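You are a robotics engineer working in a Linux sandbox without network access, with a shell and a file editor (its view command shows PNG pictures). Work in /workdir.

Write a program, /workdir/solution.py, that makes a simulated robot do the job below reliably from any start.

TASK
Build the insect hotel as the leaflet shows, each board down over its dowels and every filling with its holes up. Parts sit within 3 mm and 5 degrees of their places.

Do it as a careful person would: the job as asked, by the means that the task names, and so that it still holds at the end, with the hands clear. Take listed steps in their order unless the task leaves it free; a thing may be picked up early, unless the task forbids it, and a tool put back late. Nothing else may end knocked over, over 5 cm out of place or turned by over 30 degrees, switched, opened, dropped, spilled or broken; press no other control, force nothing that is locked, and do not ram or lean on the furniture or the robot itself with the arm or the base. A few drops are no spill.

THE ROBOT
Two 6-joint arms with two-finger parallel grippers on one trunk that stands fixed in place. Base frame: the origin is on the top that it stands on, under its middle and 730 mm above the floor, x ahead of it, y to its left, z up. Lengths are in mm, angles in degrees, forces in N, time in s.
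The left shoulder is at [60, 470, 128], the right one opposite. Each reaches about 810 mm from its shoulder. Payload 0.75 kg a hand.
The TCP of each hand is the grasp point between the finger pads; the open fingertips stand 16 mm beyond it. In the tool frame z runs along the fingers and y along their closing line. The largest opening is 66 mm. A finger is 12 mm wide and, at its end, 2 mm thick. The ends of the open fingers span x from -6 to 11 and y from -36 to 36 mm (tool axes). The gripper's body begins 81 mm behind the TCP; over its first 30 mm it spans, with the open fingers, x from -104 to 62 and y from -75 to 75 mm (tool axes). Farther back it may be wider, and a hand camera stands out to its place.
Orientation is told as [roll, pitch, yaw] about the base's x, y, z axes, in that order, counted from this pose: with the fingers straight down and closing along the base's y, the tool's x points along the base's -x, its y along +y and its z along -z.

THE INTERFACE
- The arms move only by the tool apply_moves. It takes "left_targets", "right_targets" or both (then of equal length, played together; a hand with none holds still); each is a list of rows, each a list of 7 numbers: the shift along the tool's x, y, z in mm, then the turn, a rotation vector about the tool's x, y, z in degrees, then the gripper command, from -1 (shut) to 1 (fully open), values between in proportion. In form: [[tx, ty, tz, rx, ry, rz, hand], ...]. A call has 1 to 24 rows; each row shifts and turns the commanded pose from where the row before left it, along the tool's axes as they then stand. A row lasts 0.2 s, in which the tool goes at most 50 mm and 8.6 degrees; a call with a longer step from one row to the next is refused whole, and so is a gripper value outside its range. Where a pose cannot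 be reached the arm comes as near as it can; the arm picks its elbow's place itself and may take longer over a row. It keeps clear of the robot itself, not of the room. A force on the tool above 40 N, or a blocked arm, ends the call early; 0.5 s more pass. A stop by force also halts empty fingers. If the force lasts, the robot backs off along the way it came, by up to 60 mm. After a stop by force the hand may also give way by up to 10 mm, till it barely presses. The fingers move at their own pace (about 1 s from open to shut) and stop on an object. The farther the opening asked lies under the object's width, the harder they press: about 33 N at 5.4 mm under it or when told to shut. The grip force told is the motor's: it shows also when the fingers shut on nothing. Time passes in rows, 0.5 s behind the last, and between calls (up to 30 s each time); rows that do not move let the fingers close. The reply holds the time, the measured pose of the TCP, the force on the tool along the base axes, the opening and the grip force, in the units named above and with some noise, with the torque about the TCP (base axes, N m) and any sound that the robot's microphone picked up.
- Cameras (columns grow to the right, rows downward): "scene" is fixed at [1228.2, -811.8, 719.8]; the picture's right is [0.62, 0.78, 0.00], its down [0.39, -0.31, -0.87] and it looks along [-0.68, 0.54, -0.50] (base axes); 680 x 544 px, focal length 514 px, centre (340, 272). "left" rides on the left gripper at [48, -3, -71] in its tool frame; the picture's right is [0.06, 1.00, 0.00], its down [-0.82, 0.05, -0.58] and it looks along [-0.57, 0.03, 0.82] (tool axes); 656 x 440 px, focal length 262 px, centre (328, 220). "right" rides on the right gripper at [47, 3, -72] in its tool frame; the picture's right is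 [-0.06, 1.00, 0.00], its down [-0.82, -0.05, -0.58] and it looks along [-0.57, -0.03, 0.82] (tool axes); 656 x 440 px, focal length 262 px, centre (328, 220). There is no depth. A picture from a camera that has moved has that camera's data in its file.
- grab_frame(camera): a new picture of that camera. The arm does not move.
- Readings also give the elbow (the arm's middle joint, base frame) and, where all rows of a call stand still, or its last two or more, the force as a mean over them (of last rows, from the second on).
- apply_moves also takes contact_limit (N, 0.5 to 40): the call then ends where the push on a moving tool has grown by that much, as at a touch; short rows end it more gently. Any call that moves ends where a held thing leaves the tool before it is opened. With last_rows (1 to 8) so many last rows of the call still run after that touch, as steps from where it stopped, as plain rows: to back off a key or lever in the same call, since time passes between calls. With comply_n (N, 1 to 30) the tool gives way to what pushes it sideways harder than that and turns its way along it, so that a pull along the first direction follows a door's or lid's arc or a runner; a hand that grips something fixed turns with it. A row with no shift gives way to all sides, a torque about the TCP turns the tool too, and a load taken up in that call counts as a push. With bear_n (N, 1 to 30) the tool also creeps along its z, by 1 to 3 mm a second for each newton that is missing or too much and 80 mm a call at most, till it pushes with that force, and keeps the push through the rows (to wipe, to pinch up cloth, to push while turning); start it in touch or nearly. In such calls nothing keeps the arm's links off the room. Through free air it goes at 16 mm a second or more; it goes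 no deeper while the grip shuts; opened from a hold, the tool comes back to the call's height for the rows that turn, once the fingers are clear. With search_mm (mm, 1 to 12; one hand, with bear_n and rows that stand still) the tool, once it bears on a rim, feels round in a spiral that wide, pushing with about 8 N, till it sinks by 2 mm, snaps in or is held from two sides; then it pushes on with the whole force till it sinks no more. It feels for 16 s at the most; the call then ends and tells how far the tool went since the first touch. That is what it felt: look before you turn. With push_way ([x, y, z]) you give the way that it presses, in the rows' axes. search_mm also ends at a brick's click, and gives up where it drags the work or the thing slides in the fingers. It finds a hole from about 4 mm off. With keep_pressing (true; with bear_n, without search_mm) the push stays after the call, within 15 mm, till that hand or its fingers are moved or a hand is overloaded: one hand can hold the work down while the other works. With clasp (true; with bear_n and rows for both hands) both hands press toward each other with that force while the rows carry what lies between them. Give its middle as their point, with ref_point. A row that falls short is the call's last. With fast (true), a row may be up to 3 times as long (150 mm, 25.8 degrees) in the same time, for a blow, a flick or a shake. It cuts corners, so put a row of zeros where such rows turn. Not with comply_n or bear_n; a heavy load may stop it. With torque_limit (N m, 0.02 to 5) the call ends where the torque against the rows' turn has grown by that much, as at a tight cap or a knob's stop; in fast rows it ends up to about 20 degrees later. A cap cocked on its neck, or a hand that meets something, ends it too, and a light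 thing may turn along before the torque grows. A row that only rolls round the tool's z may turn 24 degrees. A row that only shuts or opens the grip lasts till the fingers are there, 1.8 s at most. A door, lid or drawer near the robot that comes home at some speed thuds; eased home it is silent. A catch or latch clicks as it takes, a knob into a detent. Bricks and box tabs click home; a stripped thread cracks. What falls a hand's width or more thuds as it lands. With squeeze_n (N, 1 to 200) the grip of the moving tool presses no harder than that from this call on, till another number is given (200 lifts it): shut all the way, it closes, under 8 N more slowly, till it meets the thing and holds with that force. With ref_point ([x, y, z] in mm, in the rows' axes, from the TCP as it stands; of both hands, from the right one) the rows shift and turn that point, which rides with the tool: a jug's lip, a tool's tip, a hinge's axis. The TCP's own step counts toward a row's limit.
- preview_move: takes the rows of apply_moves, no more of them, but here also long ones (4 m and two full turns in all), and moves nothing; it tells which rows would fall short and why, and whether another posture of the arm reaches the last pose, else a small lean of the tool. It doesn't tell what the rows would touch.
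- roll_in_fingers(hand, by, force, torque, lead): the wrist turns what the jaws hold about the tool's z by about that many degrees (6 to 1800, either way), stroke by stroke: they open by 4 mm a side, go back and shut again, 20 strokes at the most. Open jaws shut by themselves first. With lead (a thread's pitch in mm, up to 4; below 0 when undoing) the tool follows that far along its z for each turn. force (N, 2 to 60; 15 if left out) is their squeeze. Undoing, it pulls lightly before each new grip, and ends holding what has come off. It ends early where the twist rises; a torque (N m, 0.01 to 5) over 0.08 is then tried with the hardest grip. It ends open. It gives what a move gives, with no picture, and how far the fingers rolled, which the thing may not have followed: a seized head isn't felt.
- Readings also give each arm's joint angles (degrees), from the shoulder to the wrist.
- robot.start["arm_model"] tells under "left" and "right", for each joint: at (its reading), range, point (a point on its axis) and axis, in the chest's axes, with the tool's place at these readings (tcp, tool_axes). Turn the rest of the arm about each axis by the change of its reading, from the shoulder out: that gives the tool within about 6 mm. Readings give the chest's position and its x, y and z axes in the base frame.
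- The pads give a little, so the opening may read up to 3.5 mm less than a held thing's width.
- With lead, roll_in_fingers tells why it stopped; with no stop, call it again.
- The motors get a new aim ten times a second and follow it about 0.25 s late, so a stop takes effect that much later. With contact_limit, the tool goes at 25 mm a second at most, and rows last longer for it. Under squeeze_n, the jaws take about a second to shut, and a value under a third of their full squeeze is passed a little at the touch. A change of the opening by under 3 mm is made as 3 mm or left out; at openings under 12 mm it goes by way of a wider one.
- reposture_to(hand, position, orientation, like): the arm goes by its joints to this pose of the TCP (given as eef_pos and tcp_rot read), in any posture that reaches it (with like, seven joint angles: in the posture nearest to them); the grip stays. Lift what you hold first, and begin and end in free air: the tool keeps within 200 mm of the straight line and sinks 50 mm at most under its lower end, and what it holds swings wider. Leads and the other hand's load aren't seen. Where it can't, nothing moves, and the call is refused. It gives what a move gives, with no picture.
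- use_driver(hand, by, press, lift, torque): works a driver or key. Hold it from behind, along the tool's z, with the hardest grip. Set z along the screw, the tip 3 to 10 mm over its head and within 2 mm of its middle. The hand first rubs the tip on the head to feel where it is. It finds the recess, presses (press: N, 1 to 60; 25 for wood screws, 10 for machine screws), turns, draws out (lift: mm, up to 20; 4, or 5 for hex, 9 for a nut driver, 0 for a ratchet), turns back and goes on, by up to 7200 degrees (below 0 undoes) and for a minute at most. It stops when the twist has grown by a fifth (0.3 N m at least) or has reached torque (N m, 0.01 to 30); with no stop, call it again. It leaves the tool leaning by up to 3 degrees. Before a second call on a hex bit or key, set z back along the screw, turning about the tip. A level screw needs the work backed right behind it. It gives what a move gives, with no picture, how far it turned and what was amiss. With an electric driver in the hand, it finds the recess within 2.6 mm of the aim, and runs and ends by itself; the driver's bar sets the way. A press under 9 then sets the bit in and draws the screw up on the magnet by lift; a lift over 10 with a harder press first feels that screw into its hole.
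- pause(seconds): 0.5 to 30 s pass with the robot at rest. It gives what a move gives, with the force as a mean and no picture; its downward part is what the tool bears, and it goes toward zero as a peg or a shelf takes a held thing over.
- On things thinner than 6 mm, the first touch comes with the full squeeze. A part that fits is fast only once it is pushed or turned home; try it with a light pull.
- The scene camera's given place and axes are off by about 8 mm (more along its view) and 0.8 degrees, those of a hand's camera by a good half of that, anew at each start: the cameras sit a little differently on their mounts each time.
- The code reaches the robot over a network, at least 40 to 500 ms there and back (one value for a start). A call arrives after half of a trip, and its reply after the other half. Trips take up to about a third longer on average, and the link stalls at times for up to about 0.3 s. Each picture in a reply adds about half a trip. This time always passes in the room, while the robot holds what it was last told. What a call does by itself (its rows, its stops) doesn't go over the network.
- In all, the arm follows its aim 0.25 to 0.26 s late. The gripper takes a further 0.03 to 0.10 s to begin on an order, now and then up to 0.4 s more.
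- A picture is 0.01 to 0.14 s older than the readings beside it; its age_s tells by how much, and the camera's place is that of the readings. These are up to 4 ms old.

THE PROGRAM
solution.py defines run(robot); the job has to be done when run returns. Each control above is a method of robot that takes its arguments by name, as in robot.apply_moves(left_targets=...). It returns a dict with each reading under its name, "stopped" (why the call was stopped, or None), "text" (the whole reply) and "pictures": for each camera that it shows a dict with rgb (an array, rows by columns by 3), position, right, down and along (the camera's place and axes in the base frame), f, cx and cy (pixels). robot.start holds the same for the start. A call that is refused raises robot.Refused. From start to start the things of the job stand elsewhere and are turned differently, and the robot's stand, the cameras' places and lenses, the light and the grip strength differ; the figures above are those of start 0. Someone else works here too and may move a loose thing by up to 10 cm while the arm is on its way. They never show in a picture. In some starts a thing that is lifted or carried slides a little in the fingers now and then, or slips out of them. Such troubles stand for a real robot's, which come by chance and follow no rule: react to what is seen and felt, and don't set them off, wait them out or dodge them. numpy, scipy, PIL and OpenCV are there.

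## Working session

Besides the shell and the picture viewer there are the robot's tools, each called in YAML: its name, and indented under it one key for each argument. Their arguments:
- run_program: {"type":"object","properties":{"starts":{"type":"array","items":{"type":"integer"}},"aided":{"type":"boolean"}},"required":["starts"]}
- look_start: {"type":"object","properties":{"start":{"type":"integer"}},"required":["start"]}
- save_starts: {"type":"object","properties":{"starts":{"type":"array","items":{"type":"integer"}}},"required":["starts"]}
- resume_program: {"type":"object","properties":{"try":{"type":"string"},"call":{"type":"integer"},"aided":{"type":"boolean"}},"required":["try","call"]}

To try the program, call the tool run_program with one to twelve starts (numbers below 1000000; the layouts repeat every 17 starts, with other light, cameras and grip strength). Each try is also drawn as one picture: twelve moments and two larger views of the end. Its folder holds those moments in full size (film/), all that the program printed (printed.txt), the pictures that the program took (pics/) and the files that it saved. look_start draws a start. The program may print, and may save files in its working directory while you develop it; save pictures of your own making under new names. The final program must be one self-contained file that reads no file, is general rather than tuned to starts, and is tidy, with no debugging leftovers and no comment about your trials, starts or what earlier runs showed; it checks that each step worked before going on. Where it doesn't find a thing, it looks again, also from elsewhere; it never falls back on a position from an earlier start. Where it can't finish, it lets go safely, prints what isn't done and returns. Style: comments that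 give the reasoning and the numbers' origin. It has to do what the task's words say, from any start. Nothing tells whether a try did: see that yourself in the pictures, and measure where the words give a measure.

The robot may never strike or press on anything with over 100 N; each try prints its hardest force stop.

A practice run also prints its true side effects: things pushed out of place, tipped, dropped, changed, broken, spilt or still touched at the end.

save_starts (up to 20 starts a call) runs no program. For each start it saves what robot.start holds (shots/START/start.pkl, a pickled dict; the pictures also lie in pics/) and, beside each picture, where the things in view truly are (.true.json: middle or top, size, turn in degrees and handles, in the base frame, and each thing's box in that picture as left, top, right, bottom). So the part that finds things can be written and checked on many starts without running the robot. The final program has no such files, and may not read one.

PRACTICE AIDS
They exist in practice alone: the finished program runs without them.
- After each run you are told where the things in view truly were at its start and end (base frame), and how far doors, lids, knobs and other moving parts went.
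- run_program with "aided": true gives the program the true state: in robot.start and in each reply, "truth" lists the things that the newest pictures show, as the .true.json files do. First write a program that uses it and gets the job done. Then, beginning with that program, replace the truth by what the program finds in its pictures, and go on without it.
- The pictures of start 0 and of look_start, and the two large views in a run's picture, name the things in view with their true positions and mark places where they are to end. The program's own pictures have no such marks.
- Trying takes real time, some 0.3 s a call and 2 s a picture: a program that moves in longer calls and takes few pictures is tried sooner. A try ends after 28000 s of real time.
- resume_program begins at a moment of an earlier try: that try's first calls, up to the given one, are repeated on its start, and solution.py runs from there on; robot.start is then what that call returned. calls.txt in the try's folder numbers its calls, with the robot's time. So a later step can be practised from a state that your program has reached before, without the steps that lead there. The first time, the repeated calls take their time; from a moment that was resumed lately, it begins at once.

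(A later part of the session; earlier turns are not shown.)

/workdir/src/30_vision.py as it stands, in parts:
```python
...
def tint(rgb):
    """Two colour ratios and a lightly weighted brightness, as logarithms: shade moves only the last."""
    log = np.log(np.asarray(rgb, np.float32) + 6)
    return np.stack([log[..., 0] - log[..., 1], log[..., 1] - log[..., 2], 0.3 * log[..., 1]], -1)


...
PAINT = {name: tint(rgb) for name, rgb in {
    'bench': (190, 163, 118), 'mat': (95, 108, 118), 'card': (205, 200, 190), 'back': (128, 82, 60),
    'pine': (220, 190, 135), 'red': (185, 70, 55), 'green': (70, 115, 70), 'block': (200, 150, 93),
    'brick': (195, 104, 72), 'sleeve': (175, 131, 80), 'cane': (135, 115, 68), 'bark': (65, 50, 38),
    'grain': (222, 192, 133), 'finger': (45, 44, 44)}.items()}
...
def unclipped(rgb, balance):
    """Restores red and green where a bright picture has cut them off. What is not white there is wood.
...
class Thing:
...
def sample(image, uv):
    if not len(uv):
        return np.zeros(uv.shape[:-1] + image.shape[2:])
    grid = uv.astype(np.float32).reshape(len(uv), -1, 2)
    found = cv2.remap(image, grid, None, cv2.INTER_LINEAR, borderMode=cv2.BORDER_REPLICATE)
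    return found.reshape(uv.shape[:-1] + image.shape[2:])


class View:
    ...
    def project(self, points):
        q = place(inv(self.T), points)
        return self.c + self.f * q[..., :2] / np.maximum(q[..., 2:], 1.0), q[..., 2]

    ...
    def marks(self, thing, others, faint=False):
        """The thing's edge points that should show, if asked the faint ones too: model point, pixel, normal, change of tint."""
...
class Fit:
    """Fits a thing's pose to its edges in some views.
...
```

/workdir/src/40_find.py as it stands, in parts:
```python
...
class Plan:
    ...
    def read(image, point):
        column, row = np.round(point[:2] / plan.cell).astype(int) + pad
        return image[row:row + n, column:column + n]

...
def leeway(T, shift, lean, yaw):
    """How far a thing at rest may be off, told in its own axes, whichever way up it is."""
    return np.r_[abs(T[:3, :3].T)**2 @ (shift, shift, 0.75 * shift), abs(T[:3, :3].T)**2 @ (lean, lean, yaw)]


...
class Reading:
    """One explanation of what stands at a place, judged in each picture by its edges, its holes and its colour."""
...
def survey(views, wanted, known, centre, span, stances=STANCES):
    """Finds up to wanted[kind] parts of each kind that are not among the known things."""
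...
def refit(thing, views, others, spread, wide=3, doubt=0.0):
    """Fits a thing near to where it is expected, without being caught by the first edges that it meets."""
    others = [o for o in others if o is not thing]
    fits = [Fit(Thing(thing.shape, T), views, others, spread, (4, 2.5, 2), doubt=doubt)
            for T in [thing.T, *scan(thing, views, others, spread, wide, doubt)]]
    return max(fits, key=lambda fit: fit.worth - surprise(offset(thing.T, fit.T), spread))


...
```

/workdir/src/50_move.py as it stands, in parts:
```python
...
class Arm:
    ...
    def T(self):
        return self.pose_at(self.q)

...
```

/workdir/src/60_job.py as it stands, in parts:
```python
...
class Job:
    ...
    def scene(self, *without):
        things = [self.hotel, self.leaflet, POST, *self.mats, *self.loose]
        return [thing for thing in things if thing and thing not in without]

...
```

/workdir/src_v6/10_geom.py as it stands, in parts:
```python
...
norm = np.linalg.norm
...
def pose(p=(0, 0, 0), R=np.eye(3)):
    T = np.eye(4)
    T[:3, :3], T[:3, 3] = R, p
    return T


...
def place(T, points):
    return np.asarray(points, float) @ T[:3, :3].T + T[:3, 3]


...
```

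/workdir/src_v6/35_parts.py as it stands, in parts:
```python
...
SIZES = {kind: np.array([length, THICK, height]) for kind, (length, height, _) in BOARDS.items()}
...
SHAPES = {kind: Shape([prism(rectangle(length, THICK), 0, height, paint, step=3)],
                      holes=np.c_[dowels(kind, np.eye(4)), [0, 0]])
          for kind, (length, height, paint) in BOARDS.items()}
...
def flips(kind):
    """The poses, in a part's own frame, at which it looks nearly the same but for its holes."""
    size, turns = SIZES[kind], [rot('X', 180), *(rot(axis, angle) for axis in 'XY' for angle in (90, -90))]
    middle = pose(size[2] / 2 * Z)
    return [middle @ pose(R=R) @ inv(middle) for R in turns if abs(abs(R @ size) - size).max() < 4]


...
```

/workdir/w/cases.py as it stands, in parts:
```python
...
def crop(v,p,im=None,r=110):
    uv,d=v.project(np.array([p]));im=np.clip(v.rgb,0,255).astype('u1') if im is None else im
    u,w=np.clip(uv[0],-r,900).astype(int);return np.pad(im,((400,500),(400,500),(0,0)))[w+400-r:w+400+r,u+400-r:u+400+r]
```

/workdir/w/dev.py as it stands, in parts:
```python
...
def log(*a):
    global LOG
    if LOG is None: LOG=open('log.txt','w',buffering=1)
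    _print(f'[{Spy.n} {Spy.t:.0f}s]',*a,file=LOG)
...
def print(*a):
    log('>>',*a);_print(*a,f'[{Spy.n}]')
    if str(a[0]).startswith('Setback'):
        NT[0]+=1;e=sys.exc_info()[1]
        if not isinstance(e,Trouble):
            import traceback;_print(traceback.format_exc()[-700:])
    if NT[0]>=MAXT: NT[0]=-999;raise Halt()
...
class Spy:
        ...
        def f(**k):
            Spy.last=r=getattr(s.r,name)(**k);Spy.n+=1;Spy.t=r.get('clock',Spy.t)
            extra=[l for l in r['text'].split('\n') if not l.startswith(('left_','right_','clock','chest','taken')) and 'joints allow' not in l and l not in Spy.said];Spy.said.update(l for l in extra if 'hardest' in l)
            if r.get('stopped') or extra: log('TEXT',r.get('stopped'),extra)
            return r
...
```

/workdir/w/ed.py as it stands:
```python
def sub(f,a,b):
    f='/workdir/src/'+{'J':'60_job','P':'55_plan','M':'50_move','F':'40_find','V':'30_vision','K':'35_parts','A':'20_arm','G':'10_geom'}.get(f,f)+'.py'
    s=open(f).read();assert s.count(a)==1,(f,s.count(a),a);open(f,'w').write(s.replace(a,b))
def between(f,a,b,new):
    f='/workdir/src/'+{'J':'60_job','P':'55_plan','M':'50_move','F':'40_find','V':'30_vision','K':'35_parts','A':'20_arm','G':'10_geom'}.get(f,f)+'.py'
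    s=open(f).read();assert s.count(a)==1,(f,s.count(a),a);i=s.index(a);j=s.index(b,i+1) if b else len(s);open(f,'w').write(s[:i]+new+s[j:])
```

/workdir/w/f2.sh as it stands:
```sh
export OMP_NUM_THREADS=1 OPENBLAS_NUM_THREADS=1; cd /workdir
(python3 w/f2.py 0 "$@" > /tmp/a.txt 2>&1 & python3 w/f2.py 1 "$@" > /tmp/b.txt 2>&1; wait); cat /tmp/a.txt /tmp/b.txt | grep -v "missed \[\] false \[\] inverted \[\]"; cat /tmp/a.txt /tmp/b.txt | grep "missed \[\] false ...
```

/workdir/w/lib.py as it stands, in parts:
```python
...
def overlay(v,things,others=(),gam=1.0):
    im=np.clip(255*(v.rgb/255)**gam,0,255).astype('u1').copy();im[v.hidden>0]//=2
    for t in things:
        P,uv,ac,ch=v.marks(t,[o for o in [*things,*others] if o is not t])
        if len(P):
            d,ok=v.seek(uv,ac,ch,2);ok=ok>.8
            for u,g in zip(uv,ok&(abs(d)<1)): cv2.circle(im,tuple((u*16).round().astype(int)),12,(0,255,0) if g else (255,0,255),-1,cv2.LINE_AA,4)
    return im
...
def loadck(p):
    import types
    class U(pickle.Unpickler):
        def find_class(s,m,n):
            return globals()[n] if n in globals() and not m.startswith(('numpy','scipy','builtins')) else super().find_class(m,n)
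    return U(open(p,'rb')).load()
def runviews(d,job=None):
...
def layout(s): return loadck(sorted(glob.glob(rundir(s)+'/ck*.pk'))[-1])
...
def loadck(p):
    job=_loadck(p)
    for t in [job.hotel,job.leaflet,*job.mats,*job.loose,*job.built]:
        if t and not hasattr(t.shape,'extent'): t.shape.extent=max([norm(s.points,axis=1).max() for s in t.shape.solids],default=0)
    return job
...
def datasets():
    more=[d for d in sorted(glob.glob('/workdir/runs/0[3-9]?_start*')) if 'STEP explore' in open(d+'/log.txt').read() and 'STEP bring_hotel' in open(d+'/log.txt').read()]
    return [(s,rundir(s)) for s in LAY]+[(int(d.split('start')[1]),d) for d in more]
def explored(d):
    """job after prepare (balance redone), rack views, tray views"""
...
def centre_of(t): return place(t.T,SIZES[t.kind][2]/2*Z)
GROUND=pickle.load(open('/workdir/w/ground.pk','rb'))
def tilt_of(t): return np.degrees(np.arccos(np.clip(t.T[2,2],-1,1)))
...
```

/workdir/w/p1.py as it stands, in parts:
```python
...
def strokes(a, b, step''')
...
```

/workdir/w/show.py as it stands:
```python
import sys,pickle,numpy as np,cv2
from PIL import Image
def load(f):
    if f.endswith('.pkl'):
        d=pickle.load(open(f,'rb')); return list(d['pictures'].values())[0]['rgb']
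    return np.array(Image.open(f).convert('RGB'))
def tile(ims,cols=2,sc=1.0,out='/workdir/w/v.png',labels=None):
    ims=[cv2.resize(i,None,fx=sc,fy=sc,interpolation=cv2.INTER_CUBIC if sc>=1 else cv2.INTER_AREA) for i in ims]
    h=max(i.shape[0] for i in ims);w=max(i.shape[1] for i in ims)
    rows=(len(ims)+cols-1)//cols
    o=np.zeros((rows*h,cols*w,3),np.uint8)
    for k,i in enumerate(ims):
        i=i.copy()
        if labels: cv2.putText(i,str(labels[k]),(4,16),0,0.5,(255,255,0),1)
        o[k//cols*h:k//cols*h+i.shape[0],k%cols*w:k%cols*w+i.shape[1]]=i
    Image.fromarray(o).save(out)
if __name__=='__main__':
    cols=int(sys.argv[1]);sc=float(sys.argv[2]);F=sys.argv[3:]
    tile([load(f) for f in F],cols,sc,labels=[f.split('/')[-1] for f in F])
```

```bash
cd /workdir; export OMP_NUM_THREADS=1 OPENBLAS_NUM_THREADS=1; cat > w/a1.py <<'E'
exec(open('/workdir/w/lib.py').read())
D=dict(datasets());ims=[]
def crops(views,t,others,n=5):
    out=[]
    for v in views:
        if len(v.marks(t,others)[0])>10:
            c=v.project(centre_of(t))[0];crop=lambda im:cv2.resize(cv2.getRectSubPix(im,(130,100),tuple(c)),None,fx=2,fy=2,interpolation=cv2.INTER_CUBIC)
            out.append(crop(overlay(v,[t],others)))
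    return (out+[out[0]*0]*n)[:n]
job,rack,tray=explored(D[34]);t=[p for p in job.loose if p.kind=='ceiling'][0];o=[p for p in layout(0).loose if p.kind!='ceiling']+job.mats
r=Reading('ceiling',t.T,rack,o);print(r.share,r.count,r.good,[tint(sample(v.rgb,v.project(place(t.T,55*Z))[0][None]))-v.balance for v in rack[:4]],PAINT['red']);ims+=crops(rack,r.thing,o)
for S,kind,at in ((37,'reeds',(686,246)),(48,'brick',(661,460))):
    job,rack,tray=explored(D[S]);t=min((p for p in job.loose if p.kind==kind),key=lambda p:norm(centre_of(p)[:2]-at));print(S,centre_of(t),tilt_of(t),[g for g in GROUND[S%17] if g[0]==kind and norm(g[1][:2]-at)<30])
    job.loose.remove(t);f=survey(tray,{kind:1},job.scene(),job.mats[1].T[:3,3],270)[0];r=Reading(kind,f.T,tray,job.scene());print(centre_of(f),tilt_of(f),r.share,r.holes,[Reading(kind,f.T@x,tray,job.scene()).holes for x in flips(kind)])
    r=Reading(kind,t.T,tray,job.scene());print('  old',centre_of(r.thing),r.share,r.holes,r.count)
    ims+=crops(tray,f,job.scene())
show.tile(ims,5,1)
E
python3 w/a1.py
```

```text
0.8463901689708141 651 True [array([[0.34, 0.19, 1.27]]), array([[0.68, 0.29, 1.35]]), array([[0.64, 0.23, 1.37]]), array([[0.2 , 0.41, 1.56]])] [0.92 0.22 1.3 ]
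37 [680.92 243.12  12.12] 89.59287194892511 [('reeds', array([686., 246.,  13.]), 90)]
[681.03 243.11  11.9 ] 90.19554153531844 0.8955696202531646 0 [np.int64(0)]
  old [680.85 243.13  11.97] 0.8952380952380953 0 315
48 [659.27 456.87  30.87] 160.92578021178812 [('brick', array([649., 464.,  32.]), 20)]
[659.04 456.74  31.68] 158.34461266432885 0.7796142544455201 0 [np.int64(-20), np.int64(0), np.int64(-24)]
  old [658.62 456.47  32.49] 0.7915708986402468 0 262
```

View /workdir/w/v.png

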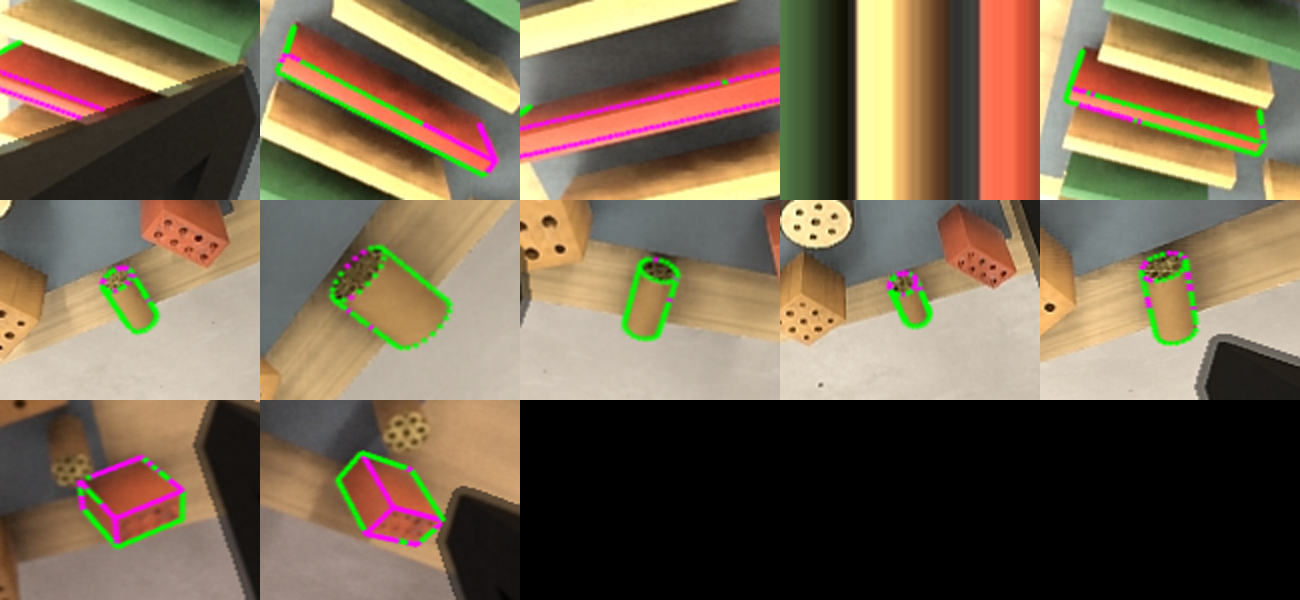

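```bash
cd /workdir; export OMP_NUM_THREADS=1 OPENBLAS_NUM_THREADS=1; python3 - <<'E'
exec(open('/workdir/w/ed.py').read())
between('V','def unclipped(','def strokes(','''def unclipped(rgb, balance):
    """Restores red and green where a bright picture has cut them off.

    What is neither white nor red paint there is wood, whose red exceeds its green half as much as that its blue.
    """
    def mended(channel, guess):
        return channel + np.clip((channel - 244) / 8, 0, 1) * np.maximum(guess - channel, 0)

    red, green, blue = np.moveaxis(np.asarray(rgb, np.float32), -1, 0)
    green = mended(green, blue * np.exp((PAINT['bench'][1] + balance[1]) * np.clip((245 - blue) / 30, 0, 1)))
    wood, paint = (np.log((green + 6) / (blue + 6)) - balance[1]) / 2, PAINT['red'][0] * np.clip((185 - green) / 50, 0, 1)
    red = mended(red, green * np.exp(np.maximum(wood, paint) + balance[0]))
    return np.dstack([red, green, blue]).astype(np.float32)


''')
E
bash w/f2.sh 34 11; cat > w/a1.py <<'E'
exec(open('/workdir/w/lib.py').read())
TWIN={'side':'cross','cross':'side','long roof':'short roof','short roof':'long roof'}
def twin_fit(t,view,others):
    kind=TWIN[t.kind];d=(SIZES[kind][0]-SIZES[t.kind][0])/2
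    return max((Fit(Thing(SHAPES[kind],t.T@pose(e*d*X)),[view],others,leeway(t.T,2,.5,1),(3,2),doubt=.4) for e in (1,-1)),key=lambda f:f.worth)
def ends(f,kind): return [int((f.found[:,0]*e>0.495*SIZES[kind][0]).sum()) for e in (1,-1)]
for S in (35,38,41,43,44,49):
    d=f'runs/034_start{S}';L=open(d+'/log.txt').read();cks=sorted(glob.glob(d+'/ck*.pk'));out=[]
    for m in re.finditer(r'\[(\d+) \S+ TAKE (side|cross|long roof|short roof) \[(.*?)\]',L):
        n=int(m[1]);job=loadck([c for c in cks if int(c[-7:-3])<=n][-1]);V=runviews(d,job);p=np.array(m[3].split(),float)
        t=min(job.loose,key=lambda t:norm(t.T[:3,3]-p))
        if norm(t.T[:3,3]-p)>5: continue
        k=[k for k in V if k>n][0];v=V[k];o=job.scene(t)
        t.T=refit(t,[v],o,leeway(t.T,4,.7,3),2,.4).T
        f=Fit(t,[v],o,leeway(t.T,2,.5,1),(3,2),doubt=.4);g=twin_fit(t,v,o)
        out.append(f'{t.kind[:5]} {f.worth:.0f}/{g.worth:.0f} {ends(f,t.kind)}{ends(g,TWIN[t.kind])}')
    print(S,' | '.join(out))
E
python3 w/a1.py
```

```text
11:4/4,4/4(5) 34:4/8,6/6(8) 35 side 92/82 [4, 33][0, 33] | side 86/78 [4, 24][0, 24] | cross 91/86 [4, 27][1, 28] | cross 63/64 [4, 3][4, 0] | long  67/59 [4, 32][0, 32] | short 66/60 [4, 37][0, 37]
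38 side 50/44 [4, 35][0, 35] | side 64/57 [4, 9][4, 19] | cross 57/51 [4, 17][0, 17] | cross 52/47 [4, 15][0, 15] | long  44/37 [4, 9][0, 9] | short 58/53 [4, 36][0, 38]
41 side 100/90 [4, 44][0, 44] | side 105/92 [4, 32][0, 32] | cross 93/87 [4, 31][0, 31] | cross 91/88 [4, 42][1, 42] | long  64/58 [4, 44][0, 44] | short 58/52 [4, 44][0, 44]
43 side 42/41 [4, 0][4, 5] | side 38/37 [11, 3][11, 0] | cross 61/59 [0, 20][0, 19] | cross 47/48 [2, 22][0, 20] | long  41/34 [4, 39][0, 38] | short 30/29 [4, 0][4, 0]
44 side 105/92 [4, 41][0, 41] | side 59/58 [3, 0][3, 0] | cross 71/69 [4, 6][4, 0] | cross 84/68 [6, 18][0, 18] | cross 78/72 [4, 18][1, 18] | long  49/41 [4, 23][0, 23]
49 side 83/72 [4, 23][0, 23] | side 88/79 [4, 31][0, 31] | side 78/66 [4, 11][0, 11] | cross 74/70 [4, 16][1, 16] | cross 69/62 [4, 21][0, 21] | long  68/60 [4, 43][0, 43] | short 52/47 [4, 12][4, 0]
```

```bash
cd /workdir; wc -l src/*.py; cat w/dev.py; cat w/mk.sh; cat w/e5.py; ls runs | tail -5
```

```text
    99 src/10_geom.py
    59 src/20_arm.py
   296 src/30_vision.py
   167 src/35_parts.py
   392 src/40_find.py
   119 src/45_sift.py
   279 src/50_move.py
   243 src/55_plan.py
   909 src/60_job.py
  2563 total

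# ===== dev harness =====
import pickle,sys,types,os,time
np.set_printoptions(suppress=True,precision=1,linewidth=190)
_m=types.ModuleType(__name__);_m.__dict__.update(globals());sys.modules[__name__]=_m
LOG=None
def log(*a):
    global LOG
    if LOG is None: LOG=open('log.txt','w',buffering=1)
    _print(f'[{Spy.n} {Spy.t:.0f}s]',*a,file=LOG)
_print=print
NT=[0]
def print(*a):
    log('>>',*a);_print(*a,f'[{Spy.n}]')
    if str(a[0]).startswith('Setback'):
        NT[0]+=1;e=sys.exc_info()[1]
        if not isinstance(e,Trouble):
            import traceback;_print(traceback.format_exc()[-700:])
    if NT[0]>=MAXT: NT[0]=-999;raise Halt()
class Halt(Exception): pass
VERBOSE=False
class Spy:
    n=0;t=0;last=None;said=set()
    def __init__(s,r): s.r=r;s.start=r.start;s.Refused=r.Refused
    def __getattr__(s,name):
        def f(**k):
            Spy.last=r=getattr(s.r,name)(**k);Spy.n+=1;Spy.t=r.get('clock',Spy.t)
            extra=[l for l in r['text'].split('\n') if not l.startswith(('left_','right_','clock','chest','taken')) and 'joints allow' not in l and l not in Spy.said];Spy.said.update(l for l in extra if 'hardest' in l)
            if r.get('stopped') or extra: log('TEXT',r.get('stopped'),extra)
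            return r
        return f
    def __reduce__(s): return (int,())
_m.Spy=Spy
def overlay(v,things,others=()):
    im=np.clip(v.rgb,0,255).astype('u1').copy()
    for t in things:
        P,uv,ac,ch=v.marks(t,[o for o in [*things,*others] if o is not t],True)
        if len(P):
            d,ok=v.seek(uv,ac,ch,2,0.4);ok=ok>.8
            for u,g in zip(uv,ok&(abs(d)<1)): cv2.circle(im,tuple((u*16).round().astype(int)),12,(0,255,0) if g else (255,0,255),-1,cv2.LINE_AA,4)
    return im
_refit=refit;_k=[0]
def refit(thing,views,others,spread,*a,**k):
    f=_refit(thing,views,others,spread,*a,**k);_k[0]+=1;name=f'{Spy.n:04d}_{_k[0]%10}'
    log('fit',name,thing.kind,offset(thing.T,f.T),f.count,round(f.share,2))
    os.makedirs('ov',exist_ok=True);cv2.imwrite(f'ov/{name}.jpg',overlay(views[-1],[Thing(thing.shape,f.T,thing.kind)],[o for o in others if o is not thing])[...,::-1])
    return f
_follow=Arm.follow
def follow(s,path,*a,**k):
    r=_follow(s,path,*a,**k);log(s.side[0],sys._getframe(1).f_code.co_name,len(path),s.T[:3,3].round(),'err',twist_to(s.pose_at(path[-1]),s.T),'dq',(100*(s.q-path[-1])).round().astype(int),'F',s.force,'op',s.opening,r or '');return r
Arm.follow=follow
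SHOTS=[]
_view=Arm.view
def _snap(s,_o=Arm.snap):
    r=_o(s);SHOTS.append((Spy.n,s.side,r[1].copy(),r[2],s.pose_at(r[1]),s.mount.copy(),s.balance.copy()));pickle.dump(SHOTS,open('shots.pk','wb'));return r
Arm.snap=_snap
_sink=Arm.sink
def sink(s,depth,*a):
    T=s.T;r=_sink(s,depth,*a);log(s.side[0],'sink',round(depth,1),r,twist_to(T,s.T),'F',s.force);return r
Arm.sink=sink
_grip=Arm.grip
def grip(s,gap,**k): _grip(s,gap,**k);log(s.side[0],'grip',round(gap,1),s.opening)
Arm.grip=grip
_persist=Job.persist
def persist(s,step):
    log('STEP',step.__name__,len(s.built));_persist(s,step);save(s)
    if step.__name__=='explore': _print('found',len(s.loose),dict(s.missing(SIZES)),len(s.mats))
    if len(s.built)>=globals().get('UPTO',99): raise Halt()
Job.persist=persist
_take=Job.take
def take(s,arm,part,g,k):
    G=GRIPS[part.kind];log('TAKE',part.kind,part.T[:3,3],part.T[:3,2],'grip',g,place(G.T[g],TIP),'way',(part.T@G.T[g])[:3,2],'skew',SKEWS[k],'fam',G.family[g]);_take(s,arm,part,g,k)
Job.take=take
_aim=Job.aim
def aim(s,arm,*a,**k):
    r=_aim(s,arm,*a,**k);kind,goal=GOALS[s.todo[0]];P=inv(s.hotel.T)@arm.T@arm.held.T
    log('AIM foot',P[:3,3]-goal[:3,3],'up',np.degrees(P[:2,2]),'yaw',round(wrap(bearing(P[:,0])-bearing(goal[:,0]),90),1),'max',round(r,1));return r
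Job.aim=aim
_measure=Job.measure
def measure(s,part,views):
    r=_measure(s,part,views);log('RESULT',sys._getframe(1).f_code.co_name,part.kind,offset(part.T,r[0].T),round(r[1],1),round(r[0].share,2));return r
Job.measure=measure
_hw=hole_worth
def hole_worth(*a):
    r=_hw(*a)
    if sys._getframe(1).f_code.co_name=='aim': log('holes',a[0].kind,r)
    return r
def save(job):
    pickle.dump(job,open(f'ck{Spy.n:04d}.pk','wb'));log('CHECKPOINT',Spy.n)
def start(robot):
    spy=Spy(robot);_m.__dict__.update(globals());sys.modules[__name__]=_m
    if robot.start.get('clock',9)<0.1 and len(robot.start.get('pictures',{}))==3: return Job(spy),True
    job=pickle.load(open(RESUME,'rb'));job.robot=job.left.robot=job.right.robot=spy;Spy.n=int(RESUME[-7:-3])
    if not hasattr(job,'todo'): job.todo=list(range(len(job.built),18))
    return job,False
if not hasattr(Thing,'faint'): Thing.faint=False
#!/bin/bash
# mk.sh experiment.py [checkpoint] [upto]
cd /workdir; cat src/*.py w/dev.py $1 > solution.py; echo "RESUME='/workdir/$2';UPTO=${3:-99};MAXT=${4:-2}" >> solution.py; python3 -m py_compile solution.py && echo ok
_recover=Job.recover
def recover(s): save(s);_recover(s)
Job.recover=recover
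_search=Job.search
def search(s,*a,**k):
    n=Spy.n;_search(s,*a,**k);log('SEARCHED',n,a[0],dict(s.missing(SIZES)));save(s)
    if 'truth' in Spy.last: log('TRUTH',[(t['name'][6:],t['centre'],t.get('tilt')) for t in Spy.last['truth'] if t.get('tilt',0)>5])
    log('BELIEF',[(t.kind,place(t.T,SIZES[t.kind][2]/2*Z).round().tolist(),round(np.degrees(np.arccos(t.T[2,2])))) for t in s.loose if t.T[2,2]<.99])
Job.search=search
_set=Job.set_down
def set_down(s,arm,T): log('SETDOWN',T[:3,3],T[:3,2],'way',(T@inv(arm.held.T))[:3,2]);_set(s,arm,T);save(s)
Job.set_down=set_down
_stir=Job.stir
def stir(s,p): print('STIR',p.kind);_stir(s,p)
Job.stir=stir
def run(robot):
    job,new=start(robot);t0=time.process_time()
    try:
        if not new:
            job.leaflet.shape=LEAFLET
            if job.arm.held or job.arm.gap==0: job.recover()
        job.build()
    except SETBACKS as e: _print("FAILED",e)
    except Halt: _print('HALT',len(job.built));return
    try: _print('END',len(job.built),job.finish(),'calls',Spy.n,'cpu',round(time.process_time()-t0))
    except Halt: _print('HALT in finish')
034_start43
034_start44
034_start46
034_start48
034_start49
```

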